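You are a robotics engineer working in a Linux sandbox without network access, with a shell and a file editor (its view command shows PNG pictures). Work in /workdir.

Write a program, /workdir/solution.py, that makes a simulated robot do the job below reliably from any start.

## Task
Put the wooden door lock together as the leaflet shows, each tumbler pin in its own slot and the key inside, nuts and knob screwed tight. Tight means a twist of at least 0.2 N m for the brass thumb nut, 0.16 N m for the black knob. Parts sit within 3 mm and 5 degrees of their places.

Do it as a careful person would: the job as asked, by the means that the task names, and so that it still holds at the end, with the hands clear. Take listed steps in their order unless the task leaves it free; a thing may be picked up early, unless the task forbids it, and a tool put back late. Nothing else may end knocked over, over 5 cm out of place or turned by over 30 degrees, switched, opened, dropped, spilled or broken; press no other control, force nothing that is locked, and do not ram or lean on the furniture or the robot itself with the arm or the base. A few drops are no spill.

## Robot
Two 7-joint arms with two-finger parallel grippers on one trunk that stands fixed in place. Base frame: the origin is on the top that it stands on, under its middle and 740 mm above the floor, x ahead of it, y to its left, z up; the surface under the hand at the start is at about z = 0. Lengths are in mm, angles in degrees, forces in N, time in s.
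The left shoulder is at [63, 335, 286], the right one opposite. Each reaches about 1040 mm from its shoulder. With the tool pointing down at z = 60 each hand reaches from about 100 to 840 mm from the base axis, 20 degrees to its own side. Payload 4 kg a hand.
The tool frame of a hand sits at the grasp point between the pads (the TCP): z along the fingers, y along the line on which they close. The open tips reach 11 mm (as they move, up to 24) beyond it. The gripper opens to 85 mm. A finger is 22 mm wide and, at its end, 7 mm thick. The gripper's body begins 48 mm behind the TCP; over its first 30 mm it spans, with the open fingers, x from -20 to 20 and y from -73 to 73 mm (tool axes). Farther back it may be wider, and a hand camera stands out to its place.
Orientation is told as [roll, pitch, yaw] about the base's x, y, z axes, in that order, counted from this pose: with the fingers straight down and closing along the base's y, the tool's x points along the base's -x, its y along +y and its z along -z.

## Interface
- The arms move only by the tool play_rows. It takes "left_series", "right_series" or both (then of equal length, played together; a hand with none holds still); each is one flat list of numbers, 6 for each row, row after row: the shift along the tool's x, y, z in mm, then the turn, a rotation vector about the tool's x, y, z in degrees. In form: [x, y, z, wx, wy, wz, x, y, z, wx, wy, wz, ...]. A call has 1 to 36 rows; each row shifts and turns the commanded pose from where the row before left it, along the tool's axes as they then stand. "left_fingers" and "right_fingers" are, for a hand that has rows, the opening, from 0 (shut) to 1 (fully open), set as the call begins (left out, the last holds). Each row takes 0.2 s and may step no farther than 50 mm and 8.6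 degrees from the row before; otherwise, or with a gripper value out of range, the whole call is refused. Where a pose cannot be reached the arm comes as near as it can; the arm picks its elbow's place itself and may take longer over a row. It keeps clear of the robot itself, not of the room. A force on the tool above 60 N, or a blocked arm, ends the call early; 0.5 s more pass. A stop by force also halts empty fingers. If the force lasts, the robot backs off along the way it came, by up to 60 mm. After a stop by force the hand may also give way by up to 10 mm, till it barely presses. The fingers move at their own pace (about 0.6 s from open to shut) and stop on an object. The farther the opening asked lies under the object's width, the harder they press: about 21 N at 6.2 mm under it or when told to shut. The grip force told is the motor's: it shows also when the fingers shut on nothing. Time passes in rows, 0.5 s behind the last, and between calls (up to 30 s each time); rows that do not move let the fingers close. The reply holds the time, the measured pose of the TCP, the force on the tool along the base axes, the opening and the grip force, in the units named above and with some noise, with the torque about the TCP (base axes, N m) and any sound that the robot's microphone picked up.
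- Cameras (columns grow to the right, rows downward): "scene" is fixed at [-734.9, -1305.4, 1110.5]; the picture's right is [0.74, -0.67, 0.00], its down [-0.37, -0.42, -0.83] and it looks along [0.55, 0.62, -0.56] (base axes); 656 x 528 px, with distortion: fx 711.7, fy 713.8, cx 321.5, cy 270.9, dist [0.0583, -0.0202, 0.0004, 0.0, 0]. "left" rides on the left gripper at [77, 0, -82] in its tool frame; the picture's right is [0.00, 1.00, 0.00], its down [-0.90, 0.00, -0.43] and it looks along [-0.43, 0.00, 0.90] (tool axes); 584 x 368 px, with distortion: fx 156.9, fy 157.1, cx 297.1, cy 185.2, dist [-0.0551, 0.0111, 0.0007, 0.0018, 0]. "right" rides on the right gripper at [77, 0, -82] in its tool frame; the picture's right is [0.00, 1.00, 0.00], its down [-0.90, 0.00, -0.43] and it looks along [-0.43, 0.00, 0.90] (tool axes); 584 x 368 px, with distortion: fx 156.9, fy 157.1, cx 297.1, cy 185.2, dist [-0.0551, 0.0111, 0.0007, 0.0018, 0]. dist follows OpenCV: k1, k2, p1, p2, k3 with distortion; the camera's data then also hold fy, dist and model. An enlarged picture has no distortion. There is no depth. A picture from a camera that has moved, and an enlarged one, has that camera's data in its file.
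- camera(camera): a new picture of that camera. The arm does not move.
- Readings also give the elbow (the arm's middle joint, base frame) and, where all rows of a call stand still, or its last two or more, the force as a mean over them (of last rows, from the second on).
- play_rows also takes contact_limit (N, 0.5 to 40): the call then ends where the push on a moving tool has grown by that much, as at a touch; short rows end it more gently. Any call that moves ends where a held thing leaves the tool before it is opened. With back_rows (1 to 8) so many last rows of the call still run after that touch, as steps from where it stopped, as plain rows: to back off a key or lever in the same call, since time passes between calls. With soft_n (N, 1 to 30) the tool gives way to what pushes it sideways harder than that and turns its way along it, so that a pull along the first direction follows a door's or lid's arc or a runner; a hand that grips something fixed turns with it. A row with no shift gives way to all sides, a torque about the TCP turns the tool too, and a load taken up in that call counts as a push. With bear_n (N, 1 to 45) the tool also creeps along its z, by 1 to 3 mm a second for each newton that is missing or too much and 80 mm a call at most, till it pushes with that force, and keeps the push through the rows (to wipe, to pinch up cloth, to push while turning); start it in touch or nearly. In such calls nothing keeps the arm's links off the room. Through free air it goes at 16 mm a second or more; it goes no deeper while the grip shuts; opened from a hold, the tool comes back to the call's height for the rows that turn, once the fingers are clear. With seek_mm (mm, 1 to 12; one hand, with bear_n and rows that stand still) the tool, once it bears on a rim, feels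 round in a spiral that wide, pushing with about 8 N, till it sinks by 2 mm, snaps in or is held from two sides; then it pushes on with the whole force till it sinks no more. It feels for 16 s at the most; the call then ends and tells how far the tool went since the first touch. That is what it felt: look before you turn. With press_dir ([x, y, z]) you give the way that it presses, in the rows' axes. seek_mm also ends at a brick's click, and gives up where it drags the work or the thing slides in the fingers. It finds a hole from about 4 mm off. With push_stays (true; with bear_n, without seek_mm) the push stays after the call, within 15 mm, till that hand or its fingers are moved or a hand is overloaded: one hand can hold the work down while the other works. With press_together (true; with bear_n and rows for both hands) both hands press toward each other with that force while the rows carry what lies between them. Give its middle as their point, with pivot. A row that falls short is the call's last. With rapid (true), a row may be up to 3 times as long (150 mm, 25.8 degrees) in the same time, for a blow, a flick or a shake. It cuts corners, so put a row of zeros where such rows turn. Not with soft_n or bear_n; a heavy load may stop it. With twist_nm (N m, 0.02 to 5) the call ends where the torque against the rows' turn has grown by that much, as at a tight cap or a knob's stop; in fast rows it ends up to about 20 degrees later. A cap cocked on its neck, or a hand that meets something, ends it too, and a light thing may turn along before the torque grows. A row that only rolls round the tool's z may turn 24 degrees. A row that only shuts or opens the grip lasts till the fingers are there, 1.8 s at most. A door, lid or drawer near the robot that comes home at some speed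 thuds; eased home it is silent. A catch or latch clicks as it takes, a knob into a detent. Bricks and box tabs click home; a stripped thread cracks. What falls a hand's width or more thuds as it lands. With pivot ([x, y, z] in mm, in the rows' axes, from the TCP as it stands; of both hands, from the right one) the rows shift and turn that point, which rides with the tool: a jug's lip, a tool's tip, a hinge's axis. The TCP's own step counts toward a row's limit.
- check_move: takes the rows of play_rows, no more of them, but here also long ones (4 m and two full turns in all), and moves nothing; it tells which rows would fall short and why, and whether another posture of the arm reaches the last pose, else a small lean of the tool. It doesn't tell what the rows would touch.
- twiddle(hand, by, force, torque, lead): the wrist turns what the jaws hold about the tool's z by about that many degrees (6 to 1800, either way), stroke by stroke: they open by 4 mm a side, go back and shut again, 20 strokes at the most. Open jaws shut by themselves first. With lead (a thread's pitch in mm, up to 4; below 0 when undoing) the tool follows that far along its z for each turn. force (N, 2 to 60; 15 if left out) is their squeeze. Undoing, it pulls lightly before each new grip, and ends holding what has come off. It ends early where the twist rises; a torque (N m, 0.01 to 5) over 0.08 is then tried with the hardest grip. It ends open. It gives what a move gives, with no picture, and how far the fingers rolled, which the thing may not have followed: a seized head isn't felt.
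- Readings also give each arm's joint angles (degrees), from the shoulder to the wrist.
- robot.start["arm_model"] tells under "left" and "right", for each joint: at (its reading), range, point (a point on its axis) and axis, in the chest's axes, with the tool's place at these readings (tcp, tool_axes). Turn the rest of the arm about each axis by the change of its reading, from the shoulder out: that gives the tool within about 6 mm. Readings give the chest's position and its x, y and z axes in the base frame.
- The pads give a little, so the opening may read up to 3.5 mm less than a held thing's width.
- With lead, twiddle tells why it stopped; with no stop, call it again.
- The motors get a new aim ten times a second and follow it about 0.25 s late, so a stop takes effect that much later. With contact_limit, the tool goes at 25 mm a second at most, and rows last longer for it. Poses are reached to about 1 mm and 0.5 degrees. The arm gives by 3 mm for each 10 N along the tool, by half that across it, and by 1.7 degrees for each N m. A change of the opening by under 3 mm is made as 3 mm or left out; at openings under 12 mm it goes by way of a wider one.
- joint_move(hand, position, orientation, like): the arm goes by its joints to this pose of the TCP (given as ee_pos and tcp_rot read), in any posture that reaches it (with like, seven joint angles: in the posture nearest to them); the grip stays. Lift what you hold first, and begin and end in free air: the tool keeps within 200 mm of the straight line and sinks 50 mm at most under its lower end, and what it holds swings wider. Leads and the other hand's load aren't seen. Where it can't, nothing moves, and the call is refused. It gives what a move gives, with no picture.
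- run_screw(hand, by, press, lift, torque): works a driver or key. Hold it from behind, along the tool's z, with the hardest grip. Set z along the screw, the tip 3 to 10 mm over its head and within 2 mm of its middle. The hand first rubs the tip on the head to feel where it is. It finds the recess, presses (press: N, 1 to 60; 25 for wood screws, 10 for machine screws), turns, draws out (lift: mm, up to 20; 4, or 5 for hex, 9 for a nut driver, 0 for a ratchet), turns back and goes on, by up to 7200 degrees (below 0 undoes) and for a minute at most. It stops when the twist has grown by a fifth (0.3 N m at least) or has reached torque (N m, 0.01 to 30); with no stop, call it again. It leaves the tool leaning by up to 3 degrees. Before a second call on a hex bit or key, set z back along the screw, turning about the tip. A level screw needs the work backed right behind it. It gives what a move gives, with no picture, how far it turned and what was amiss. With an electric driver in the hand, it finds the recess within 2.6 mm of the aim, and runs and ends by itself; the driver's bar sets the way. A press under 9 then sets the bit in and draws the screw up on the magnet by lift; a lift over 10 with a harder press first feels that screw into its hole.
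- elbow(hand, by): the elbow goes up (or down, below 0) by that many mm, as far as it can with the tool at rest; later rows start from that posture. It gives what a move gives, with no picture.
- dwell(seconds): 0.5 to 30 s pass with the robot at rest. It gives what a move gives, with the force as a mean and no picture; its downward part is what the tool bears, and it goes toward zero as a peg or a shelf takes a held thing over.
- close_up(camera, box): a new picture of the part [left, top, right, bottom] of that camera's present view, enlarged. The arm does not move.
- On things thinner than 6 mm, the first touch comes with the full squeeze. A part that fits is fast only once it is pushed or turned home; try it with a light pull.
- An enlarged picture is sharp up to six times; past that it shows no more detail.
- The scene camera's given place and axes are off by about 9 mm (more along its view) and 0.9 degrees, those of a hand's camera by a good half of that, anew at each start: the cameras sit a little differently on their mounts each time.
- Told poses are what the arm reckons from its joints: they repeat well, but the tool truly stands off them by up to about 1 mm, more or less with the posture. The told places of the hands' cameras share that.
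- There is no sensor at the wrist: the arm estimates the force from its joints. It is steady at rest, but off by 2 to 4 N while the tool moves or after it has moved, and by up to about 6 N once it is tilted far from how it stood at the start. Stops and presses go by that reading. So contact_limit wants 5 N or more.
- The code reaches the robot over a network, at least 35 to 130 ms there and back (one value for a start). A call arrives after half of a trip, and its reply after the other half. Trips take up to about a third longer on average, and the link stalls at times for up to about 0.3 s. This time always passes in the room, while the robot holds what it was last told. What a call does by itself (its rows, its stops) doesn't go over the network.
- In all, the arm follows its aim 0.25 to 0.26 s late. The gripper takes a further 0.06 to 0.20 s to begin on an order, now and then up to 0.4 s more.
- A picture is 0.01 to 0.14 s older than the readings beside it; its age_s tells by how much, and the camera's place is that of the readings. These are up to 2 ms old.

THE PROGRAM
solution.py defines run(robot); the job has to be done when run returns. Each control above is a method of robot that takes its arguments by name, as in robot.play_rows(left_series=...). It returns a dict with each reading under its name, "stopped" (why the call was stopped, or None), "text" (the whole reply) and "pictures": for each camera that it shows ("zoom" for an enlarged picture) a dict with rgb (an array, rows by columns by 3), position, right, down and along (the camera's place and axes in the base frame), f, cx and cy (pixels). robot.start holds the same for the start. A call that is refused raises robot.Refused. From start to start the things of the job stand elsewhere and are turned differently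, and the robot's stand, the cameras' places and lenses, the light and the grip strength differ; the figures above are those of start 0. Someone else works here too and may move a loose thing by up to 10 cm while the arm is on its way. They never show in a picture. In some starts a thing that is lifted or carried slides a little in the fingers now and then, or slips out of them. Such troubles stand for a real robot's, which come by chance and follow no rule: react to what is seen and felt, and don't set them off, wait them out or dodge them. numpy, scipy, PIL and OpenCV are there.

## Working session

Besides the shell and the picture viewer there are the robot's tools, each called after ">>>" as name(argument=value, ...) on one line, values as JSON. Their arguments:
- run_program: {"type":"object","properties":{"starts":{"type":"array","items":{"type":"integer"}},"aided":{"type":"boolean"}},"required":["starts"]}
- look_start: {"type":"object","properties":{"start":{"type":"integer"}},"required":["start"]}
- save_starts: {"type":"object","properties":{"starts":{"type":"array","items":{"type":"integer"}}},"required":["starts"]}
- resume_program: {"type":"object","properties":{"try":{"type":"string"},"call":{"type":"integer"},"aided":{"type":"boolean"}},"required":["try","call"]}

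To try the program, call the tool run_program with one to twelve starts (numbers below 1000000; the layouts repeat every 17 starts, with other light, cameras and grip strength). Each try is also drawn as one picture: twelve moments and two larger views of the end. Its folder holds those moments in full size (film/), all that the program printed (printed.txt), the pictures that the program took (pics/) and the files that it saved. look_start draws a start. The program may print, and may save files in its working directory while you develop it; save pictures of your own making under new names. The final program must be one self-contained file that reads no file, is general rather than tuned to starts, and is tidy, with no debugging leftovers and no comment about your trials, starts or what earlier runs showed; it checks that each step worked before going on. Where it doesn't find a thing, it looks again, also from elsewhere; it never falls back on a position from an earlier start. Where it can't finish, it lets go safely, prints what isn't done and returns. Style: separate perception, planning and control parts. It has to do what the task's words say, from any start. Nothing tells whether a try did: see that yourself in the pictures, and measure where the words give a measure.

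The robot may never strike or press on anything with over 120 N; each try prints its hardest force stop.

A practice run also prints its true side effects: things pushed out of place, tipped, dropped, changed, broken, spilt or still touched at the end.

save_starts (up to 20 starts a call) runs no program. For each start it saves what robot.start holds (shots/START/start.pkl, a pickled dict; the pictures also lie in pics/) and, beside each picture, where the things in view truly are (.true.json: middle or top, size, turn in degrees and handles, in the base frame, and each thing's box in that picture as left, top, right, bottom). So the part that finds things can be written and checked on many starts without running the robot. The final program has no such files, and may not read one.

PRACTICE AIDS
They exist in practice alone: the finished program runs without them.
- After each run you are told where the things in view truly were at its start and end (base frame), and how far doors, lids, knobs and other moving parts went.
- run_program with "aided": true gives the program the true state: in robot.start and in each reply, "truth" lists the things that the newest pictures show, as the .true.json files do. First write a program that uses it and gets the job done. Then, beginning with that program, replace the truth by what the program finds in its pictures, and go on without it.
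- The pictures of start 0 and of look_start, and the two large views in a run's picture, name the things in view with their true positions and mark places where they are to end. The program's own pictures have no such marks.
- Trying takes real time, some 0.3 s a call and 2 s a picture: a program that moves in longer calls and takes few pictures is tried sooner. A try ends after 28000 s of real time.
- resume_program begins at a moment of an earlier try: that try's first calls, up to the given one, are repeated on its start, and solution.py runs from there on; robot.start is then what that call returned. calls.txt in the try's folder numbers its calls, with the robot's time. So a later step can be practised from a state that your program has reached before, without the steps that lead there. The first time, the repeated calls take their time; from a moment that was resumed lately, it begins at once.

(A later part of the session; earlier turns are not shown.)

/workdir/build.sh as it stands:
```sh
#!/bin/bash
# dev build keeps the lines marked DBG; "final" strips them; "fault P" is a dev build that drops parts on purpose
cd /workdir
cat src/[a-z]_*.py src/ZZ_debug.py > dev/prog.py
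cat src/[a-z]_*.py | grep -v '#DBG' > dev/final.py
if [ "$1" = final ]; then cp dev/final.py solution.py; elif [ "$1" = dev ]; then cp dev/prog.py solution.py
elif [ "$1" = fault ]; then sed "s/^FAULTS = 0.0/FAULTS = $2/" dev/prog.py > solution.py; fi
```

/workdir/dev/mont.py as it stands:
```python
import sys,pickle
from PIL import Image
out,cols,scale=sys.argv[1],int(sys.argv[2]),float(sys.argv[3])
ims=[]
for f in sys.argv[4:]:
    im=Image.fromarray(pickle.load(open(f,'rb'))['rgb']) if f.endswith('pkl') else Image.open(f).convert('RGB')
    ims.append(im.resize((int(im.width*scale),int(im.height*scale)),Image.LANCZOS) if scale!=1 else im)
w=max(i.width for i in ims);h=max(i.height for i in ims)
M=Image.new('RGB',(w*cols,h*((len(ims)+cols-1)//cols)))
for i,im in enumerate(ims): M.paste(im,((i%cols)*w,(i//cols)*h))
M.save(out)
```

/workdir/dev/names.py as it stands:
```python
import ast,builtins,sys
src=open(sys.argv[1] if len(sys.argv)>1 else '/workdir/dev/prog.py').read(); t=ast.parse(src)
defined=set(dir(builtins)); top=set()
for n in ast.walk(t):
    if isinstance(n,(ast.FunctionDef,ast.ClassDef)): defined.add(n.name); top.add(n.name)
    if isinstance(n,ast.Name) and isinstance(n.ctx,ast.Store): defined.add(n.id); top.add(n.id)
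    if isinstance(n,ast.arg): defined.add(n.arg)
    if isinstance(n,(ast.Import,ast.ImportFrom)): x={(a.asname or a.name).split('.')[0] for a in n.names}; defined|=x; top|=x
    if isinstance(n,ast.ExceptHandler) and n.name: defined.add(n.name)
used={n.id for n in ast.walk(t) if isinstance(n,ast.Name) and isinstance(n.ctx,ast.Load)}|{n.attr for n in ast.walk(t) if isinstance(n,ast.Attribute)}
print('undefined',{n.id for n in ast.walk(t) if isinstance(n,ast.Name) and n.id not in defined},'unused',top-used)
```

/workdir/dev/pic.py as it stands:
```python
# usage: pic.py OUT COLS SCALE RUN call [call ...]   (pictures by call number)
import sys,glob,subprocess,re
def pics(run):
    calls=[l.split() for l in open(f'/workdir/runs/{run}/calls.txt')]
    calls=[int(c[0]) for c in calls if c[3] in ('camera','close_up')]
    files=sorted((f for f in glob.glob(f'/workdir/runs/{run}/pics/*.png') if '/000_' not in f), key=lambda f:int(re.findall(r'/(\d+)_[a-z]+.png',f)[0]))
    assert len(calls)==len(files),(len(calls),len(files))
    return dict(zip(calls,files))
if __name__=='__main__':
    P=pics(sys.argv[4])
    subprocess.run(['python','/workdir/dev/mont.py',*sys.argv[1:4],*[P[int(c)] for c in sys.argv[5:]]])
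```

```bash
cd /workdir && ls shots/5/pics runs/043_start107 runs/043_start107/film | head -40
```

```text
runs/043_start107:
calls.txt
film
film.png
log.txt
pics
printed.txt
solution.py

runs/043_start107/film:
00_1285s.png
01_1355s.png
02_1355s.png
03_1428s.png
04_1428s.png
05_1507s.png
06_1507s.png
07_1588s.png
08_1588s.png
09_1672s.png
10_1672s.png
11_1711s.png

shots/5/pics:
000_left.json
000_left.png
000_left.true.json
000_right.json
000_right.png
000_right.true.json
000_scene.json
000_scene.png
000_scene.true.json
```

View /workdir/runs/043_start107/film.png

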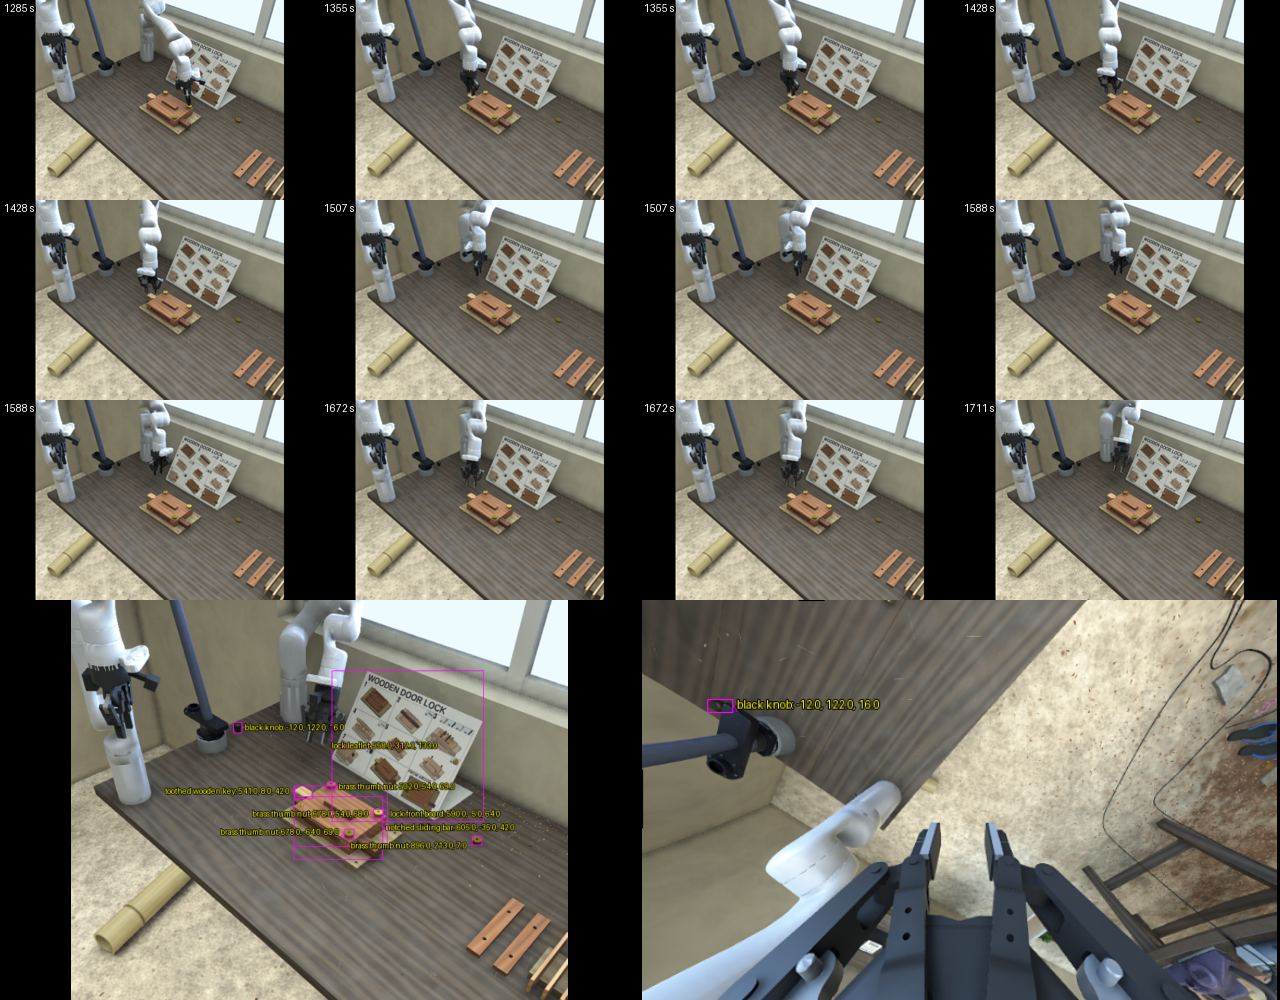

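```bash
sleep 570; cd /workdir/dev; grep -h "^  " mc/log?.txt | cut -c1-260; grep -hc "^[0-9]" mc/log?.txt
```

```text
   ok mc/1_0_4_creampin.pkl [-134.04 -136.39 0.00 | 0.00 0.00 -32.18] cre:lt12(r4) NOWAY01 cre:lt12(r4) NOWAY01 cre:r(r4)
   ok mc/1_0_6_bar.pkl [75.63 -39.29 0.00 | 0.00 0.00 77.97] bar:lt12SKEW24> bar:lt12SKEW12> bar:lt12
   FAIL mc/1_0_6_nut.pkl [741.81 366.80 0.00 | 0.00 0.00 -9.06] !!no hand gets at the nut
   FAIL mc/1_1_4_creampin.pkl [-79.57 -16.27 0.00 | 0.00 0.00 -38.15] !!no hand gets at the cream pin
   ok mc/1_1_5_bar.pkl [102.45 33.37 0.00 | 0.00 0.00 106.36] bar:rt12SKEW24> bar:rt12SKEW12> bar:rt12
   ok mc/2_0_5_knob.pkl [-49.11 90.92 0.00 | 0.00 0.00 49.15] kno:rt25144 NOWAY10 kno:rt25144 NOWAY10 kno:rt25144(o14) NOWAY00 kno:rt25144(o14) NOWAY00 kno:rt25144(o9)
   ok mc/2_0_6_bar.pkl [83.41 -13.38 0.00 | 0.00 0.00 86.98] bar:lt25SKEW36> bar:lt25SKEW12> bar:lt25SKEW12> bar:lt25
22
20
```

```bash
sleep 575; cd /workdir/dev; grep -h "^  " mc/log?.txt | cut -c1-260; grep -hc "^[0-9]" mc/log?.txt
```

```text
   ok mc/1_0_4_creampin.pkl [-134.04 -136.39 0.00 | 0.00 0.00 -32.18] cre:lt12(r4) NOWAY01 cre:lt12(r4) NOWAY01 cre:r(r4)
   ok mc/1_0_6_bar.pkl [75.63 -39.29 0.00 | 0.00 0.00 77.97] bar:lt12SKEW24> bar:lt12SKEW12> bar:lt12
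   FAIL mc/1_0_6_nut.pkl [741.81 366.80 0.00 | 0.00 0.00 -9.06] !!no hand gets at the nut
   FAIL mc/1_1_4_creampin.pkl [-79.57 -16.27 0.00 | 0.00 0.00 -38.15] !!no hand gets at the cream pin
   ok mc/1_1_5_bar.pkl [102.45 33.37 0.00 | 0.00 0.00 106.36] bar:rt12SKEW24> bar:rt12SKEW12> bar:rt12
   FAIL mc/1_1_5_nut.pkl [807.78 245.11 0.00 | 0.00 0.00 -34.65] !!no hand gets at the nut
   ok mc/2_0_5_knob.pkl [-49.11 90.92 0.00 | 0.00 0.00 49.15] kno:rt25144 NOWAY10 kno:rt25144 NOWAY10 kno:rt25144(o14) NOWAY00 kno:rt25144(o14) NOWAY00 kno:rt25144(o9)
   ok mc/2_0_6_bar.pkl [83.41 -13.38 0.00 | 0.00 0.00 86.98] bar:lt25SKEW36> bar:lt25SKEW12> bar:lt25SKEW12> bar:lt25
37
35
```

```bash
sleep 575; cd /workdir/dev; grep -h "^  " mc/log?.txt | cut -c1-260; grep -hc "^[0-9]" mc/log?.txt; grep -h "^[0-9]" mc/log?.txt | tr ' ' '\n' | grep -E "^(nut|kno):" | sed 's/(.*//' | sort | uniq -c | sort -rn | head -60 | tr '\n' ' '
```

```text
   ok mc/1_0_4_creampin.pkl [-134.04 -136.39 0.00 | 0.00 0.00 -32.18] cre:lt12(r4) NOWAY01 cre:lt12(r4) NOWAY01 cre:r(r4)
   ok mc/1_0_6_bar.pkl [75.63 -39.29 0.00 | 0.00 0.00 77.97] bar:lt12SKEW24> bar:lt12SKEW12> bar:lt12
   FAIL mc/1_0_6_nut.pkl [741.81 366.80 0.00 | 0.00 0.00 -9.06] !!no hand gets at the nut
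   FAIL mc/1_1_4_creampin.pkl [-79.57 -16.27 0.00 | 0.00 0.00 -38.15] !!no hand gets at the cream pin
   ok mc/1_1_5_bar.pkl [102.45 33.37 0.00 | 0.00 0.00 106.36] bar:rt12SKEW24> bar:rt12SKEW12> bar:rt12
   FAIL mc/1_1_5_nut.pkl [807.78 245.11 0.00 | 0.00 0.00 -34.65] !!no hand gets at the nut
   FAIL mc/1_2_6_bar.pkl [87.61 -17.57 0.00 | 0.00 0.00 70.37] !!no hand gets at the bar
   ok mc/1_2_9_nut.pkl [732.54 -525.70 0.00 | -0.00 -0.00 -156.56] nut:rt55> nut:rt45> nut:rt6360
   ok mc/2_0_5_knob.pkl [-49.11 90.92 0.00 | 0.00 0.00 49.15] kno:rt25144 NOWAY10 kno:rt25144 NOWAY10 kno:rt25144(o14) NOWAY00 kno:rt25144(o14) NOWAY00 kno:rt25144(o9)
   ok mc/2_0_6_bar.pkl [83.41 -13.38 0.00 | 0.00 0.00 86.98] bar:lt25SKEW36> bar:lt25SKEW12> bar:lt25SKEW12> bar:lt25
   FAIL mc/2_2_6_nut.pkl [734.90 257.08 0.00 | 0.00 0.00 -1.53] !!no hand gets at the nut
48
46
    146 nut:r240     135 nut:l240      32 kno:l240      16 nut:rt12168      16 nut:lt12240      15 nut:rt12240      15 kno:rt12132      13 kno:r240       9 nut:lt25240       8 nut:lt25204       7 nut:rt25240       6 kno:lt12240       5 nut:lt3596       4 nut:lt12168       4 kno:rt25216       4 kno:rt12228       4 kno:lt25120       3 nut:lt25180       3 kno:rt2572       3 kno:lt12228       2 nut:lt4560       2 nut:lt12228       2 kno:rt35132       2 kno:rt12216       2 kno:lt12180       2 kno:lt12132       1 nut:rt6360       1 nut:rt55>+nut:rt45>+nut:rt6360       1 nut:rt5572       1 nut:rt25192       1 nut:lt25192       1 kno:rt25144+NOWAY10+kno:rt25144+NOWAY10+kno:rt25144       1 kno:rt25144 
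```

```bash
pkill -f t_mc.py; cd /workdir && ./build.sh dev && python dev/names.py dev/final.py
```

```text
undefined set() unused {'run', '_'}
```

>>> run_program(starts=[116,117,118,119,120,121,122,123,124,125,126,127])

```text
start 116: the program ran to its end; ended at 1871 s after 1203 calls; force stops 0; side effects: none; picture: runs/044_start116/film.png
truly, at the start (base frame, mm): notched sliding bar middle [492.0, 299.0, 18.0], turned 26.0 degrees; red tumbler pin middle [416.0, 160.0, 12.0], turned -20.0 degrees; cream tumbler pin middle [421.0, 436.0, 12.0], turned 118.0 degrees; black tumbler pin middle [195.0, -84.0, 12.0], turned 31.0 degrees; yellow tumbler pin middle [180.0, 247.0, 12.0], turned 138.0 degrees; toothed wooden key middle [365.0, 70.0, 6.0], turned -2.0 degrees; lock front board middle [243.0, -417.0, 15.0], turned 110.0 degrees; brass thumb nut middle [481.0, -156.0, 7.0], turned -147.0 degrees; brass thumb nut middle [454.0, -289.0, 7.0], turned 37.0 degrees; brass thumb nut middle [562.0, -463.0, 7.0], turned 169.0 degrees; brass thumb nut middle [647.0, -376.0, 7.0], turned -1.0 degrees; black knob middle [220.0, 362.0, 16.0], turned -60.0 degrees; lock leaflet middle [628.0, -98.0, 133.0], turned -94.0 degrees
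truly, at the end (base frame, mm): notched sliding bar middle [315.0, -153.0, 42.0], turned -90.0 degrees; red tumbler pin middle [360.0, -95.0, 36.0], turned -91.0 degrees; cream tumbler pin middle [360.0, -125.0, 36.0], turned -91.0 degrees; black tumbler pin middle [360.0, -155.0, 36.0], turned -91.0 degrees; yellow tumbler pin middle [361.0, -185.0, 36.0], turned -91.0 degrees; toothed wooden key middle [357.0, -91.0, 42.0], turned -90.0 degrees; lock front board middle [345.0, -140.0, 64.0], turned 90.0 degrees; brass thumb nut middle [404.0, -52.0, 68.0], turned -153.0 degrees; brass thumb nut middle [286.0, -228.0, 68.0], turned 34.0 degrees; brass thumb nut middle [404.0, -228.0, 68.0], turned 166.0 degrees; brass thumb nut middle [286.0, -52.0, 68.0], turned 99.0 degrees; black knob middle [314.0, -283.0, 64.0], turned 32.0 degrees
Trying again: the bar has been moved.
The nut is tight: 0.61 N m.
The nut is tight: 0.58 N m.
The nut is tight: 0.53 N m.
The nut is tight: 0.50 N m.
The knob is tight: 0.52 N m.
The knob is tight: 0.43 N m.
The lock is together.

start 117: the program ran to its end; ended at 2048 s after 1478 calls; force stops 0; side effects: none; picture: runs/044_start117/film.png
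truly, at the start (base frame, mm): notched sliding bar middle [274.0, 706.0, 18.0], turned -88.0 degrees; red tumbler pin middle [564.0, 598.0, 12.0], turned 176.0 degrees; cream tumbler pin middle [180.0, 613.0, 12.0], turned -9.0 degrees; black tumbler pin middle [362.0, 817.0, 12.0], turned -27.0 degrees; yellow tumbler pin middle [452.0, 856.0, 12.0], turned -137.0 degrees; toothed wooden key middle [386.0, 486.0, 6.0], turned 167.0 degrees; lock front board middle [186.0, 0.0, 15.0], turned -118.0 degrees; brass thumb nut middle [480.0, 312.0, 7.0], turned 110.0 degrees; brass thumb nut middle [484.0, 176.0, 7.0], turned 54.0 degrees; brass thumb nut middle [479.0, 18.0, 7.0], turned 120.0 degrees; brass thumb nut middle [515.0, -48.0, 7.0], turned -134.0 degrees; black knob middle [413.0, 694.0, 16.0], turned 115.0 degrees; cover bead middle [345.0, -231.0, 6.0], turned 0.0 degrees; cover bead middle [345.0, -295.0, 6.0], turned 0.0 degrees
truly, at the end (base frame, mm): notched sliding bar middle [315.0, 245.0, 42.0], turned -90.0 degrees; red tumbler pin middle [359.0, 305.0, 36.0], turned -90.0 degrees; cream tumbler pin middle [360.0, 275.0, 36.0], turned -89.0 degrees; black tumbler pin middle [360.0, 245.0, 36.0], turned -89.0 degrees; yellow tumbler pin middle [360.0, 215.0, 36.0], turned -90.0 degrees; toothed wooden key middle [357.0, 311.0, 42.0], turned -90.0 degrees; lock front board middle [344.0, 260.0, 64.0], turned -90.0 degrees; brass thumb nut middle [404.0, 348.0, 69.0], turned 107.0 degrees; brass thumb nut middle [404.0, 172.0, 69.0], turned 19.0 degrees; brass thumb nut middle [286.0, 172.0, 68.0], turned 108.0 degrees; brass thumb nut middle [286.0, 348.0, 69.0], turned -105.0 degrees; black knob middle [315.0, 115.0, 64.0], turned 26.0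 degrees; louvre slat middle [320.0, -360.0, 30.0], turned 76.0 degrees; louvre slat middle [320.0, -390.0, 30.0], turned 76.0 degrees; louvre slat middle [320.0, -420.0, 30.0], turned 76.0 degrees; louvre slat middle [320.0, -450.0, 30.0], turned 76.0 degrees
The nut is tight: 0.27 N m.
The nut is tight: 0.24 N m.
The nut is tight: 0.24 N m.
The nut is tight: 0.25 N m.
The knob is tight: 0.20 N m.
The lock is together.

start 118: the program ran to its end; ended at 1818 s after 1272 calls; force stops 0; side effects: none; picture: runs/044_start118/film.png
truly, at the start (base frame, mm): notched sliding bar middle [428.0, 344.0, 18.0], turned -14.0 degrees; red tumbler pin middle [388.0, 188.0, 12.0], turned 132.0 degrees; cream tumbler pin middle [273.0, 191.0, 12.0], turned -88.0 degrees; black tumbler pin middle [189.0, 354.0, 12.0], turned -143.0 degrees; yellow tumbler pin middle [204.0, 120.0, 12.0], turned -14.0 degrees; toothed wooden key middle [364.0, 57.0, 6.0], turned -1.0 degrees; lock front board middle [222.0, -434.0, 15.0], turned 73.0 degrees; brass thumb nut middle [546.0, -389.0, 7.0], turned -87.0 degrees; brass thumb nut middle [486.0, -149.0, 7.0], turned -160.0 degrees; brass thumb nut middle [473.0, -232.0, 7.0], turned 10.0 degrees; brass thumb nut middle [443.0, -280.0, 7.0], turned 180.0 degrees; black knob middle [472.0, 129.0, 16.0], turned -54.0 degrees; lock leaflet middle [631.0, -89.0, 133.0], turned -91.0 degrees
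truly, at the end (base frame, mm): notched sliding bar middle [265.0, -155.0, 42.0], turned -90.0 degrees; red tumbler pin middle [310.0, -95.0, 36.0], turned -90.0 degrees; cream tumbler pin middle [310.0, -125.0, 36.0], turned -91.0 degrees; black tumbler pin middle [310.0, -155.0, 36.0], turned -91.0 degrees; yellow tumbler pin middle [310.0, -185.0, 36.0], turned -90.0 degrees; toothed wooden key middle [307.0, -92.0, 42.0], turned -90.0 degrees; lock front board middle [295.0, -141.0, 64.0], turned 90.0 degrees; brass thumb nut middle [236.0, -52.0, 68.0], turned -57.0 degrees; brass thumb nut middle [354.0, -52.0, 69.0], turned -174.0 degrees; brass thumb nut middle [236.0, -228.0, 68.0], turned -30.0 degrees; brass thumb nut middle [354.0, -228.0, 68.0], turned 166.0 degrees; black knob middle [264.0, -285.0, 64.0], turned -100.0 degrees; louvre slat middle [270.0, -760.0, 30.0], turned 76.0 degrees; cover bead middle [295.0, -631.0, 6.0], turned 0.0 degrees; louvre slat middle [270.0, -790.0, 30.0], turned 76.0 degrees; cover bead middle [295.0, -695.0, 6.0], turned 0.0 degrees
Trying again: the black pin has been moved.
The nut is tight: 0.41 N m.
The nut is tight: 0.50 N m.
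Trying again: the fingers met something on their way to the nut.
The nut is tight: 0.44 N m.
The nut is tight: 0.45 N m.
The knob is tight: 0.34 N m.
The lock is together.

start 119: the program ran to its end; ended at 1881 s after 1214 calls; force stops 0; side effects: none; picture: runs/044_start119/film.png
truly, at the start (base frame, mm): notched sliding bar middle [447.0, 275.0, 18.0], turned 3.0 degrees; red tumbler pin middle [469.0, 53.0, 12.0], turned -162.0 degrees; cream tumbler pin middle [180.0, 76.0, 12.0], turned 168.0 degrees; black tumbler pin middle [366.0, 193.0, 12.0], turned 105.0 degrees; yellow tumbler pin middle [500.0, -41.0, 12.0], turned -51.0 degrees; toothed wooden key middle [295.0, -24.0, 6.0], turned 4.0 degrees; lock front board middle [216.0, -513.0, 15.0], turned -59.0 degrees; brass thumb nut middle [489.0, -383.0, 7.0], turned -28.0 degrees; brass thumb nut middle [498.0, -466.0, 7.0], turned -67.0 degrees; brass thumb nut middle [498.0, -239.0, 7.0], turned -20.0 degrees; brass thumb nut middle [185.0, -256.0, 7.0], turned 135.0 degrees; black knob middle [207.0, 239.0, 16.0], turned 56.0 degrees; lock leaflet middle [678.0, -223.0, 133.0], turned -89.0 degrees
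truly, at the end (base frame, mm): notched sliding bar middle [315.0, -255.0, 42.0], turned -90.0 degrees; red tumbler pin middle [360.0, -195.0, 36.0], turned -90.0 degrees; cream tumbler pin middle [360.0, -225.0, 36.0], turned -90.0 degrees; black tumbler pin middle [359.0, -255.0, 36.0], turned -90.0 degrees; yellow tumbler pin middle [360.0, -285.0, 36.0], turned -90.0 degrees; toothed wooden key middle [357.0, -191.0, 42.0], turned -90.0 degrees; lock front board middle [346.0, -240.0, 64.0], turned 90.0 degrees; brass thumb nut middle [286.0, -328.0, 69.0], turned -37.0 degrees; brass thumb nut middle [404.0, -328.0, 69.0], turned -75.0 degrees; brass thumb nut middle [404.0, -152.0, 69.0], turned -12.0 degrees; brass thumb nut middle [286.0, -152.0, 69.0], turned 123.0 degrees; black knob middle [314.0, -385.0, 64.0], turned -35.0 degrees
The nut is tight: 0.35 N m.
The nut is tight: 0.29 N m.
The nut is tight: 0.37 N m.
The nut is tight: 0.34 N m.
The knob is tight: 0.34 N m.
The lock is together.

start 120: the program ran to its end; ended at 1880 s after 1181 calls; force stops 0; side effects: none; picture: runs/044_start120/film.png
truly, at the start (base frame, mm): notched sliding bar middle [162.0, 78.0, 18.0], turned 94.0 degrees; red tumbler pin middle [263.0, 105.0, 12.0], turned -95.0 degrees; cream tumbler pin middle [80.0, -24.0, 12.0], turned -169.0 degrees; black tumbler pin middle [444.0, 145.0, 12.0], turned 14.0 degrees; yellow tumbler pin middle [249.0, 154.0, 12.0], turned -114.0 degrees; toothed wooden key middle [359.0, 53.0, 6.0], turned -90.0 degrees; lock front board middle [933.0, -72.0, 15.0], turned 115.0 degrees; brass thumb nut middle [676.0, 152.0, 7.0], turned -80.0 degrees; brass thumb nut middle [527.0, 135.0, 7.0], turned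 -27.0 degrees; brass thumb nut middle [729.0, -200.0, 7.0], turned -138.0 degrees; brass thumb nut middle [782.0, -106.0, 7.0], turned 98.0 degrees; black knob middle [72.0, 122.0, 16.0], turned -59.0 degrees; lock leaflet middle [481.0, 313.0, 133.0], turned 1.0 degrees
truly, at the end (base frame, mm): notched sliding bar middle [604.0, -35.0, 42.0], turned 0.0 degrees; red tumbler pin middle [545.0, 11.0, 36.0], turned 0.0 degrees; cream tumbler pin middle [575.0, 10.0, 36.0], turned 0.0 degrees; black tumbler pin middle [605.0, 9.0, 36.0], turned 0.0 degrees; yellow tumbler pin middle [635.0, 11.0, 36.0], turned 0.0 degrees; toothed wooden key middle [541.0, 7.0, 42.0], turned 0.0 degrees; lock front board middle [589.0, -5.0, 64.0], turned 180.0 degrees; brass thumb nut middle [678.0, 54.0, 68.0], turned -123.0 degrees; brass thumb nut middle [502.0, 54.0, 68.0], turned -43.0 degrees; brass thumb nut middle [678.0, -64.0, 68.0], turned -152.0 degrees; brass thumb nut middle [502.0, -64.0, 68.0], turned 84.0 degrees; black knob middle [734.0, -35.0, 64.0], turned -119.0 degrees; lock leaflet middle [481.0, 313.0, 133.0], turned 1.0 degrees
Trying again: the right arm was stopped: stopped in row 5 (right hand): the held thing left the tool; the commanded pose is now the measured one.
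The nut is tight: 0.51 N m.
The nut is tight: 0.45 N m.
The nut is tight: 0.51 N m.
The nut is tight: 0.45 N m.
The knob is tight: 0.42 N m.
The lock is together.

start 121: the program ran to its end; ended at 1734 s after 1128 calls; force stops 0; side effects: none; picture: runs/044_start121/film.png
truly, at the start (base frame, mm): notched sliding bar middle [314.0, 310.0, 18.0], turned 9.0 degrees; red tumbler pin middle [149.0, 159.0, 12.0], turned -31.0 degrees; cream tumbler pin middle [620.0, 153.0, 12.0], turned -77.0 degrees; black tumbler pin middle [488.0, 154.0, 12.0], turned 78.0 degrees; yellow tumbler pin middle [490.0, 404.0, 12.0], turned 32.0 degrees; toothed wooden key middle [274.0, 70.0, 6.0], turned -4.0 degrees; lock front board middle [336.0, -428.0, 15.0], turned -82.0 degrees; brass thumb nut middle [470.0, 41.0, 7.0], turned -116.0 degrees; brass thumb nut middle [520.0, -258.0, 7.0], turned -102.0 degrees; brass thumb nut middle [492.0, -34.0, 7.0], turned 32.0 degrees; brass thumb nut middle [557.0, -438.0, 7.0], turned 117.0 degrees; black knob middle [420.0, 209.0, 16.0], turned 146.0 degrees; lock leaflet middle [659.0, -113.0, 133.0], turned -90.0 degrees
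truly, at the end (base frame, mm): notched sliding bar middle [315.0, -154.0, 42.0], turned -90.0 degrees; red tumbler pin middle [360.0, -95.0, 36.0], turned -90.0 degrees; cream tumbler pin middle [360.0, -125.0, 36.0], turned -89.0 degrees; black tumbler pin middle [360.0, -155.0, 36.0], turned -90.0 degrees; yellow tumbler pin middle [360.0, -185.0, 36.0], turned -90.0 degrees; toothed wooden key middle [357.0, -92.0, 42.0], turned -90.0 degrees; lock front board middle [346.0, -140.0, 64.0], turned 90.0 degrees; brass thumb nut middle [404.0, -52.0, 69.0], turned -141.0 degrees; brass thumb nut middle [286.0, -52.0, 68.0], turned -128.0 degrees; brass thumb nut middle [286.0, -228.0, 68.0], turned -22.0 degrees; brass thumb nut middle [404.0, -228.0, 68.0], turned 121.0 degrees; black knob middle [314.0, -284.0, 64.0], turned 101.0 degrees
The nut is tight: 0.37 N m.
The nut is tight: 0.38 N m.
The nut is tight: 0.45 N m.
The nut is tight: 0.42 N m.
The knob is tight: 0.34 N m.
The lock is together.

start 122: the program ran to its end; ended at 1800 s after 1156 calls; force stops 0; side effects: none; picture: runs/044_start122/film.png
truly, at the start (base frame, mm): notched sliding bar middle [427.0, 316.0, 18.0], turned -1.0 degrees; cream tumbler pin middle [584.0, 196.0, 12.0], turned 136.0 degrees; black tumbler pin middle [409.0, 368.0, 12.0], turned 102.0 degrees; yellow tumbler pin middle [304.0, 167.0, 12.0], turned 57.0 degrees; toothed wooden key middle [251.0, 60.0, 6.0], turned -2.0 degrees; lock front board middle [388.0, -462.0, 15.0], turned -53.0 degrees; brass thumb nut middle [493.0, -201.0, 7.0], turned -48.0 degrees; brass thumb nut middle [222.0, -182.0, 7.0], turned 26.0 degrees; brass thumb nut middle [509.0, -145.0, 7.0], turned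 81.0 degrees; brass thumb nut middle [559.0, -388.0, 7.0], turned -132.0 degrees; black knob middle [234.0, 347.0, 16.0], turned 136.0 degrees; lock leaflet middle [657.0, -104.0, 133.0], turned -91.0 degrees
truly, at the end (base frame, mm): notched sliding bar middle [315.0, -155.0, 42.0], turned -90.0 degrees; cream tumbler pin middle [360.0, -125.0, 36.0], turned -89.0 degrees; black tumbler pin middle [359.0, -155.0, 36.0], turned -89.0 degrees; yellow tumbler pin middle [359.0, -185.0, 36.0], turned -89.0 degrees; toothed wooden key middle [357.0, -92.0, 42.0], turned -90.0 degrees; lock front board middle [344.0, -140.0, 64.0], turned 90.0 degrees; brass thumb nut middle [286.0, -228.0, 69.0], turned -97.0 degrees; brass thumb nut middle [286.0, -52.0, 69.0], turned -40.0 degrees; brass thumb nut middle [404.0, -52.0, 69.0], turned 71.0 degrees; brass thumb nut middle [404.0, -228.0, 69.0], turned -138.0 degrees; black knob middle [314.0, -285.0, 64.0], turned -134.0 degrees; louvre slat middle [320.0, -760.0, 30.0], turned 76.0 degrees
The nut is tight: 0.34 N m.
The nut is tight: 0.31 N m.
The nut is tight: 0.37 N m.
The nut is tight: 0.35 N m.
The knob is tight: 0.34 N m.
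The lock is together.

start 123: the program ran to its end; ended at 1946 s after 1336 calls; force stops 0; side effects: none; picture: runs/044_start123/film.png
truly, at the start (base frame, mm): notched sliding bar middle [166.0, 153.0, 18.0], turned 77.0 degrees; red tumbler pin middle [-10.0, -91.0, 12.0], turned 52.0 degrees; cream tumbler pin middle [-108.0, -76.0, 12.0], turned -15.0 degrees; black tumbler pin middle [308.0, 169.0, 12.0], turned 101.0 degrees; yellow tumbler pin middle [247.0, -208.0, 12.0], turned 42.0 degrees; toothed wooden key middle [269.0, -26.0, 6.0], turned 92.0 degrees; lock front board middle [800.0, -49.0, 15.0], turned -125.0 degrees; brass thumb nut middle [448.0, 138.0, 7.0], turned 86.0 degrees; brass thumb nut middle [346.0, 112.0, 7.0], turned 141.0 degrees; brass thumb nut middle [790.0, 133.0, 7.0], turned 99.0 degrees; brass thumb nut middle [508.0, 165.0, 7.0], turned 54.0 degrees; black knob middle [134.0, -112.0, 16.0], turned -133.0 degrees; lock leaflet middle [478.0, 331.0, 133.0], turned 0.0 degrees
truly, at the end (base frame, mm): notched sliding bar middle [505.0, -35.0, 42.0], turned 0.0 degrees; black tumbler pin middle [505.0, 10.0, 36.0], turned 0.0 degrees; yellow tumbler pin middle [535.0, 10.0, 36.0], turned 0.0 degrees; toothed wooden key middle [441.0, 7.0, 42.0], turned 0.0 degrees; lock front board middle [490.0, -4.0, 64.0], turned 180.0 degrees; brass thumb nut middle [402.0, 54.0, 69.0], turned 56.0 degrees; brass thumb nut middle [578.0, 54.0, 69.0], turned 63.0 degrees; brass thumb nut middle [402.0, -64.0, 69.0], turned 52.0 degrees; brass thumb nut middle [578.0, -64.0, 69.0], turned 23.0 degrees; black knob middle [635.0, -35.0, 64.0], turned -88.0 degrees; lock leaflet middle [478.0, 331.0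, 133.0], turned 0.0 degrees
Trying again: the fingers met something on their way to the front board.
The nut is tight: 0.26 N m.
The nut is tight: 0.31 N m.
The nut is tight: 0.34 N m.
The nut is tight: 0.33 N m.
The knob is tight: 0.36 N m.
The lock is together.

start 124: the program ran to its end; ended at 2004 s after 1371 calls; force stops 0; side effects: none; picture: runs/044_start124/film.png
truly, at the start (base frame, mm): notched sliding bar middle [149.0, 89.0, 18.0], turned 90.0 degrees; red tumbler pin middle [299.0, 38.0, 12.0], turned -176.0 degrees; cream tumbler pin middle [222.0, -42.0, 12.0], turned -23.0 degrees; black tumbler pin middle [384.0, -185.0, 12.0], turned 50.0 degrees; yellow tumbler pin middle [296.0, 134.0, 12.0], turned -24.0 degrees; toothed wooden key middle [379.0, 18.0, 6.0], turned 99.0 degrees; lock front board middle [926.0, -121.0, 15.0], turned -6.0 degrees; brass thumb nut middle [625.0, 109.0, 7.0], turned -5.0 degrees; brass thumb nut middle [896.0, 214.0, 7.0], turned -31.0 degrees; brass thumb nut middle [559.0, 143.0, 7.0], turned -66.0 degrees; brass thumb nut middle [638.0, -153.0, 7.0], turned 159.0 degrees; black knob middle [-12.0, 121.0, 16.0], turned 67.0 degrees; lock leaflet middle [557.0, 312.0, 133.0], turned -2.0 degrees
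truly, at the end (base frame, mm): notched sliding bar middle [604.0, -35.0, 42.0], turned 0.0 degrees; red tumbler pin middle [545.0, 9.0, 36.0], turned 0.0 degrees; cream tumbler pin middle [575.0, 10.0, 36.0], turned 0.0 degrees; black tumbler pin middle [605.0, 9.0, 36.0], turned 0.0 degrees; yellow tumbler pin middle [635.0, 9.0, 36.0], turned 0.0 degrees; toothed wooden key middle [541.0, 8.0, 42.0], turned 0.0 degrees; lock front board middle [590.0, -4.0, 64.0], turned 0.0 degrees; brass thumb nut middle [678.0, 54.0, 68.0], turned 27.0 degrees; brass thumb nut middle [502.0, -64.0, 68.0], turned -93.0 degrees; brass thumb nut middle [502.0, 54.0, 69.0], turned -97.0 degrees; brass thumb nut middle [678.0, -64.0, 68.0], turned 150.0 degrees; black knob middle [734.0, -35.0, 64.0], turned -38.0 degrees; lock leaflet middle [557.0, 312.0, 133.0], turned -2.0 degrees
The nut is tight: 0.47 N m.
The nut is tight: 0.40 N m.
The nut is tight: 0.41 N m.
The nut is tight: 0.40 N m.
The knob is tight: 0.40 N m.
The lock is together.

start 125: the program ran to its end; ended at 1880 s after 1147 calls; force stops 0; side effects: none; picture: runs/044_start125/film.png
truly, at the start (base frame, mm): notched sliding bar middle [122.0, -57.0, 18.0], turned 81.0 degrees; red tumbler pin middle [283.0, -210.0, 12.0], turned -94.0 degrees; cream tumbler pin middle [302.0, -44.0, 12.0], turned 32.0 degrees; black tumbler pin middle [281.0, 117.0, 12.0], turned -79.0 degrees; yellow tumbler pin middle [215.0, 85.0, 12.0], turned -179.0 degrees; toothed wooden key middle [393.0, -12.0, 6.0], turned 102.0 degrees; lock front board middle [918.0, -53.0, 15.0], turned -75.0 degrees; brass thumb nut middle [769.0, 313.0, 7.0], turned -39.0 degrees; brass thumb nut middle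 [527.0, 144.0, 7.0], turned -3.0 degrees; brass thumb nut middle [737.0, 174.0, 7.0], turned -134.0 degrees; brass thumb nut middle [615.0, 147.0, 7.0], turned -123.0 degrees; black knob middle [158.0, 190.0, 16.0], turned 147.0 degrees; lock leaflet middle [481.0, 309.0, 133.0], turned 1.0 degrees
truly, at the end (base frame, mm): notched sliding bar middle [603.0, -35.0, 42.0], turned 0.0 degrees; red tumbler pin middle [545.0, 9.0, 36.0], turned -1.0 degrees; cream tumbler pin middle [575.0, 9.0, 36.0], turned -1.0 degrees; black tumbler pin middle [605.0, 10.0, 36.0], turned -1.0 degrees; yellow tumbler pin middle [635.0, 10.0, 36.0], turned -1.0 degrees; toothed wooden key middle [541.0, 7.0, 42.0], turned 0.0 degrees; lock front board middle [591.0, -4.0, 64.0], turned 0.0 degrees; brass thumb nut middle [502.0, -64.0, 68.0], turned -115.0 degrees; brass thumb nut middle [502.0, 54.0, 68.0], turned -23.0 degrees; brass thumb nut middle [678.0, 54.0, 68.0], turned -172.0 degrees; brass thumb nut middle [678.0, -64.0, 68.0], turned -157.0 degrees; black knob middle [733.0, -35.0, 64.0], turned 106.0 degrees; lock leaflet middle [481.0, 309.0, 133.0], turned 1.0 degrees
The nut is tight: 0.63 N m.
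Trying again: the nut has been moved.
The nut is tight: 0.42 N m.
The nut is tight: 0.53 N m.
The nut is tight: 0.59 N m.
The knob is tight: 0.42 N m.
The lock is together.

start 126: the program ran to its end; ended at 1671 s after 1082 calls; force stops 0; side effects: none; picture: runs/044_start126/film.png
truly, at the start (base frame, mm): notched sliding bar middle [375.0, 155.0, 18.0], turned 0.0 degrees; red tumbler pin middle [513.0, -111.0, 12.0], turned -161.0 degrees; cream tumbler pin middle [352.0, 345.0, 12.0], turned 63.0 degrees; black tumbler pin middle [357.0, 246.0, 12.0], turned 85.0 degrees; yellow tumbler pin middle [201.0, -73.0, 12.0], turned -105.0 degrees; toothed wooden key middle [284.0, 89.0, 6.0], turned -4.0 degrees; lock front board middle [326.0, -588.0, 15.0], turned 170.0 degrees; brass thumb nut middle [499.0, -327.0, 7.0], turned -19.0 degrees; brass thumb nut middle [476.0, -263.0, 7.0], turned -178.0 degrees; brass thumb nut middle [571.0, -494.0, 7.0], turned 99.0 degrees; brass thumb nut middle [558.0, -440.0, 7.0], turned 49.0 degrees; black knob middle [574.0, 200.0, 16.0], turned 150.0 degrees; cover bead middle [345.0, -731.0, 6.0], turned 0.0 degrees; cover bead middle [345.0, -795.0, 6.0], turned 0.0 degrees; corner peg middle [472.0, -869.0, 35.0], turned -90.0 degrees; button peg middle [508.0, -869.0, 27.0], turned -90.0 degrees
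truly, at the end (base frame, mm): notched sliding bar middle [315.0, -256.0, 42.0], turned -90.0 degrees; red tumbler pin middle [360.0, -195.0, 36.0], turned -90.0 degrees; cream tumbler pin middle [360.0, -225.0, 36.0], turned -90.0 degrees; black tumbler pin middle [359.0, -255.0, 36.0], turned -90.0 degrees; yellow tumbler pin middle [359.0, -285.0, 36.0], turned -90.0 degrees; toothed wooden key middle [357.0, -192.0, 42.0], turned -90.0 degrees; lock front board middle [345.0, -240.0, 64.0], turned -90.0 degrees; brass thumb nut middle [286.0, -328.0, 69.0], turned -87.0 degrees; brass thumb nut middle [404.0, -152.0, 69.0], turned -177.0 degrees; brass thumb nut middle [286.0, -152.0, 69.0], turned 137.0 degrees; brass thumb nut middle [404.0, -328.0, 69.0], turned 48.0 degrees; black knob middle [314.0, -386.0, 64.0], turned -135.0 degrees
The nut is tight: 0.39 N m.
The nut is tight: 0.38 N m.
The nut is tight: 0.37 N m.
The nut is tight: 0.38 N m.
The knob is tight: 0.32 N m.
The lock is together.

start 127: the program ran to its end; ended at 1947 s after 1287 calls; force stops 0; side effects: none; picture: runs/044_start127/film.png
truly, at the start (base frame, mm): notched sliding bar middle [136.0, 51.0, 18.0], turned 91.0 degrees; red tumbler pin middle [411.0, 80.0, 12.0], turned 175.0 degrees; cream tumbler pin middle [321.0, 107.0, 12.0], turned -114.0 degrees; black tumbler pin middle [354.0, 3.0, 12.0], turned -106.0 degrees; yellow tumbler pin middle [218.0, 45.0, 12.0], turned 178.0 degrees; toothed wooden key middle [398.0, -163.0, 6.0], turned -70.0 degrees; lock front board middle [928.0, -18.0, 15.0], turned -5.0 degrees; brass thumb nut middle [762.0, 223.0, 7.0], turned -66.0 degrees; brass thumb nut middle [476.0, 145.0, 7.0], turned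 28.0 degrees; brass thumb nut middle [849.0, 173.0, 7.0], turned -128.0 degrees; brass thumb nut middle [712.0, -181.0, 7.0], turned 176.0 degrees; black knob middle [168.0, -133.0, 16.0], turned 79.0 degrees; lock leaflet middle [516.0, 324.0, 133.0], turned -2.0 degrees
truly, at the end (base frame, mm): notched sliding bar middle [603.0, -35.0, 42.0], turned 0.0 degrees; red tumbler pin middle [545.0, 10.0, 36.0], turned -1.0 degrees; cream tumbler pin middle [575.0, 10.0, 36.0], turned -1.0 degrees; black tumbler pin middle [605.0, 10.0, 36.0], turned -1.0 degrees; yellow tumbler pin middle [635.0, 10.0, 36.0], turned -1.0 degrees; toothed wooden key middle [541.0, 7.0, 42.0], turned 0.0 degrees; lock front board middle [591.0, -6.0, 64.0], turned 0.0 degrees; brass thumb nut middle [678.0, 54.0, 69.0], turned -116.0 degrees; brass thumb nut middle [502.0, 54.0, 69.0], turned 11.0 degrees; brass thumb nut middle [502.0, -64.0, 69.0], turned -177.0 degrees; brass thumb nut middle [678.0, -64.0, 69.0], turned 170.0 degrees; black knob middle [733.0, -35.0, 64.0], turned 124.0 degrees; lock leaflet middle [516.0, 324.0, 133.0], turned -2.0 degrees
The nut is tight: 0.27 N m.
The nut is tight: 0.36 N m.
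The nut is tight: 0.33 N m.
The nut is tight: 0.40 N m.
The knob is tight: 0.37 N m.
The lock is together.
```

```bash
cd /workdir && cat dev/review.py | head -30; python dev/review.py /tmp/rev.png 044_start122 044_start123 038_start106 038_start109 038_start113 038_start115; for s in 116 118 123 125; do echo "== $s"; grep -v "kept\|felt\|widths" runs/044_start$s/log.txt | grep -B5 -A6 SETBACK | cut -c1-220; done; grep -c blocked runs/044*/log.txt | tr '\n' ' '; grep -h MEMORY runs/044*/log.txt | awk '{print $NF}' | tr '\n' ' '
```

```text
# usage: review.py OUT RUN...   the lock close-up of the last review (7 close-ups running) before the board goes on
import sys,subprocess; sys.path.insert(0,'/workdir/dev')
from pic import pics
out=[]
for run in sys.argv[2:]:
    C=[l.split() for l in open(f'/workdir/runs/{run}/calls.txt')]; P=pics(run)
    runs=[];i=0
    while i<len(C):
        j=i
        while j<len(C) and C[j][3]=='close_up': j+=1
        if j-i==7 and int(C[i][0])>150: runs.append(int(C[i][0]))
        i=max(j,i+1)
    print(run,runs); out.append(P[runs[0]])
subprocess.run(['python','/workdir/dev/mont.py',sys.argv[1],'2','1',*out])
044_start122 [207]
044_start123 [242]
038_start106 [259]
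038_start109 [225]
038_start113 [243]
038_start115 [270]
== 116
  121.8 #39 stock nut [454.71 -288.90 -0.02 | 0.01 0.03 -90.31] 0.95
  121.8 #39 stock knob [219.48 361.04 -0.08 | -0.04 -0.04 -90.25] 0.84
  121.8 #39 PLAN bar left  tilt 0.0 (0, 0, 40, None) 2.79 50
  156.3 #42 resting bar [-0.67 1.43 0.02 | -0.06 0.04 0.20] 0.85
  159.7 #45 resting bar [-1.38 0.94 0.07 | 0.02 -0.02 -0.59] 0.3
  159.7 #45 SETBACK Setback('the bar has been moved') [504.80 304.60 35.10 | -175.28 -40.63 0.19] 50.4
  166.2 #51 resting bar [-0.80 1.24 0.11 | 0.00 0.01 -0.42] 0.29
  166.2 #56 lead bar [582.26 333.95 -0.33 | 0.05 -0.00 26.46] 0.92 -> [582.35 334.03 -0.49 | 0.10 0.00 26.46] 0.93 0.93
  166.2 #56 HUNT bar [582.36 334.00 17.16 | 0.10 0.00 26.46] 0.93 []
  166.2 #56 PLAN bar left  tilt 0.0 (0, 0, 40, None) 2.26 50
  185.9 #59 resting bar [-0.29 -0.27 -0.31 | -0.07 0.09 0.02] 0.89
  189.3 #62 resting bar [0.15 -0.02 -0.23 | -0.05 0.03 0.01] 0.9
== 118
  258.0 #124 lead black pin [191.67 350.24 21.09 | 53.28 -165.82 -21.52] 0.72 -> [191.10 349.82 21.06 | 56.34 -164.73 -21.39] 0.67 0.67
  258.0 #125 lead black pin [188.96 352.95 -0.18 | -0.04 0.00 -141.71] 0.7 -> [189.05 352.99 -0.50 | -0.06 -0.04 -141.95] 0.69 0.69
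  258.0 #126 lead black pin [188.70 353.42 21.13 | 156.45 55.00 7.16] 0.57 -> [187.99 353.63 21.24 | 157.11 53.05 6.98] 0.59 0.59
  258.0 #127 lead black pin [189.03 352.41 0.02 | 0.01 -0.04 37.72] 0.53 -> [190.81 350.16 0.07 | 0.05 -0.18 37.59] 0.57 0.57
  271.5 #130 resting black pin [0.26 2.10 0.02 | 0.00 0.02 -7.03] 0.19
  271.5 #130 SETBACK Setback('the black pin has been moved') [210.00 325.60 41.80 | -65.36 -131.85 -20.46] 33.5
  281.0 #137 resting black pin [0.84 0.80 0.00 | 0.00 0.00 -0.23] 0.16
  281.0 #142 lead black pin [150.61 387.36 -0.32 | 0.05 -0.03 -142.99] 0.63 -> [151.10 388.52 -1.03 | 0.34 0.31 -142.73] 0.96 0.93
  281.0 #142 HUNT black pin [151.06 388.46 10.97 | 0.34 0.31 -142.73] 0.93 []
  281.0 #142 PLAN black pin right relay tilt 45.0 (45, 0, 24, None) 20.25 34
  301.5 #146 resting black pin [1.27 0.18 -0.29 | 0.08 -0.17 -0.37] 0.67
  301.5 #150 lead black pin [151.39 387.25 21.13 | 53.34 -165.78 -21.62] 0.61 -> [150.73 386.57 21.10 | 56.50 -164.60 -21.54] 0.64 0.64
--
  997.7 #646 GAUGE 0.259 nut 1.04  peak 0.483
 1002.1 #651 CHECK nut [1.03 -0.46 0.94 | 0.02 0.02 -0.00] 1.0
 1002.1 #651 PLAN nut right  tilt 0.0 (0, 0, np.float64(35.5), [120, 120]) 18.47 45.5
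 1018.1 #655 resting nut [0.23 -0.34 0.24 | -0.04 -0.02 0.08] 0.98
 1021.2 #657   play right stopped in row 7 (right hand): the force on the tool changed by as much as was asked; the commanded pose now lies on the row's line, as far along as the tool got [0.0, -2.1, -1.5] [0.21, 0.11, -
 1021.2 #657 SETBACK Setback('the fingers met something on their way to the nut') [442.20 -280.30 36.90 | -178.36 -23.48 0.02] 45.2
 1027.6 #663 resting nut [-0.08 -0.37 0.17 | -0.03 0.01 0.01] 0.82
 1027.6 #663 HUNT nut [441.60 -279.97 7.17 | -0.02 0.03 -90.01] 0.82 []
 1027.6 #663 PLAN nut right  tilt 0.0 (0, 0, np.float64(35.5), [120, 120]) 17.34 45.5
 1036.2 #666 resting nut [0.06 0.14 0.02 | -0.04 0.01 -0.02] 1.0
 1039.6 #669 resting nut [-0.01 -0.11 0.16 | -0.09 0.01 -0.09] 0.98
 1040.8 #670 gripped 26.1 42.8
== 123
  419.1 #248 CHECK black pin [-0.70 -0.09 -0.22 | -0.00 -0.01 0.15] 0.92
  419.1 #248 PLAN front board right  tilt 25.0 (25, 0, 36, None) 12.14 46
  426.8 #251 resting front board [-0.61 0.68 -0.12 | -0.13 0.02 0.01] 0.74
  426.8 #253 lead front board [800.08 -48.49 0.09 | 0.11 0.00 54.57] 0.67 -> [800.00 -48.74 -0.04 | 0.20 0.07 54.50] 0.65 0.65
  432.7 #255   play right stopped in row 8 (right hand): the force on the tool changed by as much as was asked; the commanded pose now lies on the row's line, as far along as the tool got [-2.8, 1.7, 1.9] [-0.29, -0.18, 
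  432.7 #255 SETBACK Setback('the fingers met something on their way to the front board') [796.00 -54.80 53.20 | -147.08 -75.88 -32.67] 46.4
  439.5 #261 resting front board [-4.82 -0.13 0.05 | 0.01 0.01 0.14] 0.09
  439.5 #266 lead front board [756.11 -86.76 0.05 | 0.20 0.03 54.81] 0.88 -> [756.06 -86.82 -0.01 | 0.34 0.02 54.84] 0.9 0.9
  439.5 #266 HUNT front board [756.10 -86.89 14.48 | 0.34 0.02 54.84] 0.9 []
  439.5 #266 PLAN front board right  tilt 12.0 (12, 0, 36, None) 6.56 46
  446.4 #269 resting front board [0.12 -0.61 -0.13 | 0.77 -0.04 0.02] 0.89
  450.7 #272 resting front board [-0.30 0.06 -0.11 | 0.06 0.00 -0.07] 0.74
== 125
  722.9 #436 GAUGE 0.387 nut -0.01  peak 0.606
  727.6 #441 CHECK nut [0.71 0.46 0.69 | -0.01 0.02 -0.00] 1.0
  727.6 #441 PLAN nut right  tilt 12.0 (12, 0, np.float64(35.5), [108, 120]) 22.06 45.5
  742.0 #445 resting nut [-0.60 -1.08 0.05 | 0.00 0.02 -0.01] 0.94
  745.5 #448 resting nut [1.24 0.28 -0.01 | 0.00 0.00 0.00] 0.14
  745.5 #448 SETBACK Setback('the nut has been moved') [612.70 144.60 27.90 | -161.22 -67.11 -16.80] 45.3
  753.7 #454 resting nut [-0.38 3.82 -0.00 | 0.00 0.00 -0.00] 0.11
  753.7 #459 lead nut [688.84 156.44 0.06 | 0.01 -0.03 0.03] 0.98 -> [688.79 156.16 0.20 | -0.01 -0.06 -0.09] 0.95 0.95
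  753.7 #459 HUNT nut [688.79 156.16 7.20 | -0.01 -0.06 -0.09] 0.95 []
  753.7 #460 resting nut [0.47 -0.74 0.00 | -0.00 -0.02 -0.00] 1.0
  753.7 #460 PLAN nut right  tilt 25.0 (25, 0, np.float64(35.5), [96, 108]) 27.37 45.5
  771.5 #463 resting nut [-0.49 -0.36 0.01 | -0.01 0.03 0.00] 0.9
runs/044_start116/log.txt:0 runs/044_start117/log.txt:0 runs/044_start118/log.txt:0 runs/044_start119/log.txt:0 runs/044_start120/log.txt:0 runs/044_start121/log.txt:0 runs/044_start122/log.txt:0 runs/044_start123/log.txt:0 runs/044_start124/log.txt:0 runs/044_start125/log.txt:0 runs/044_start126/log.txt:0 runs/044_start127/log.txt:0 272 271 277 276 275 275 272 273 274 274 272 272 
```

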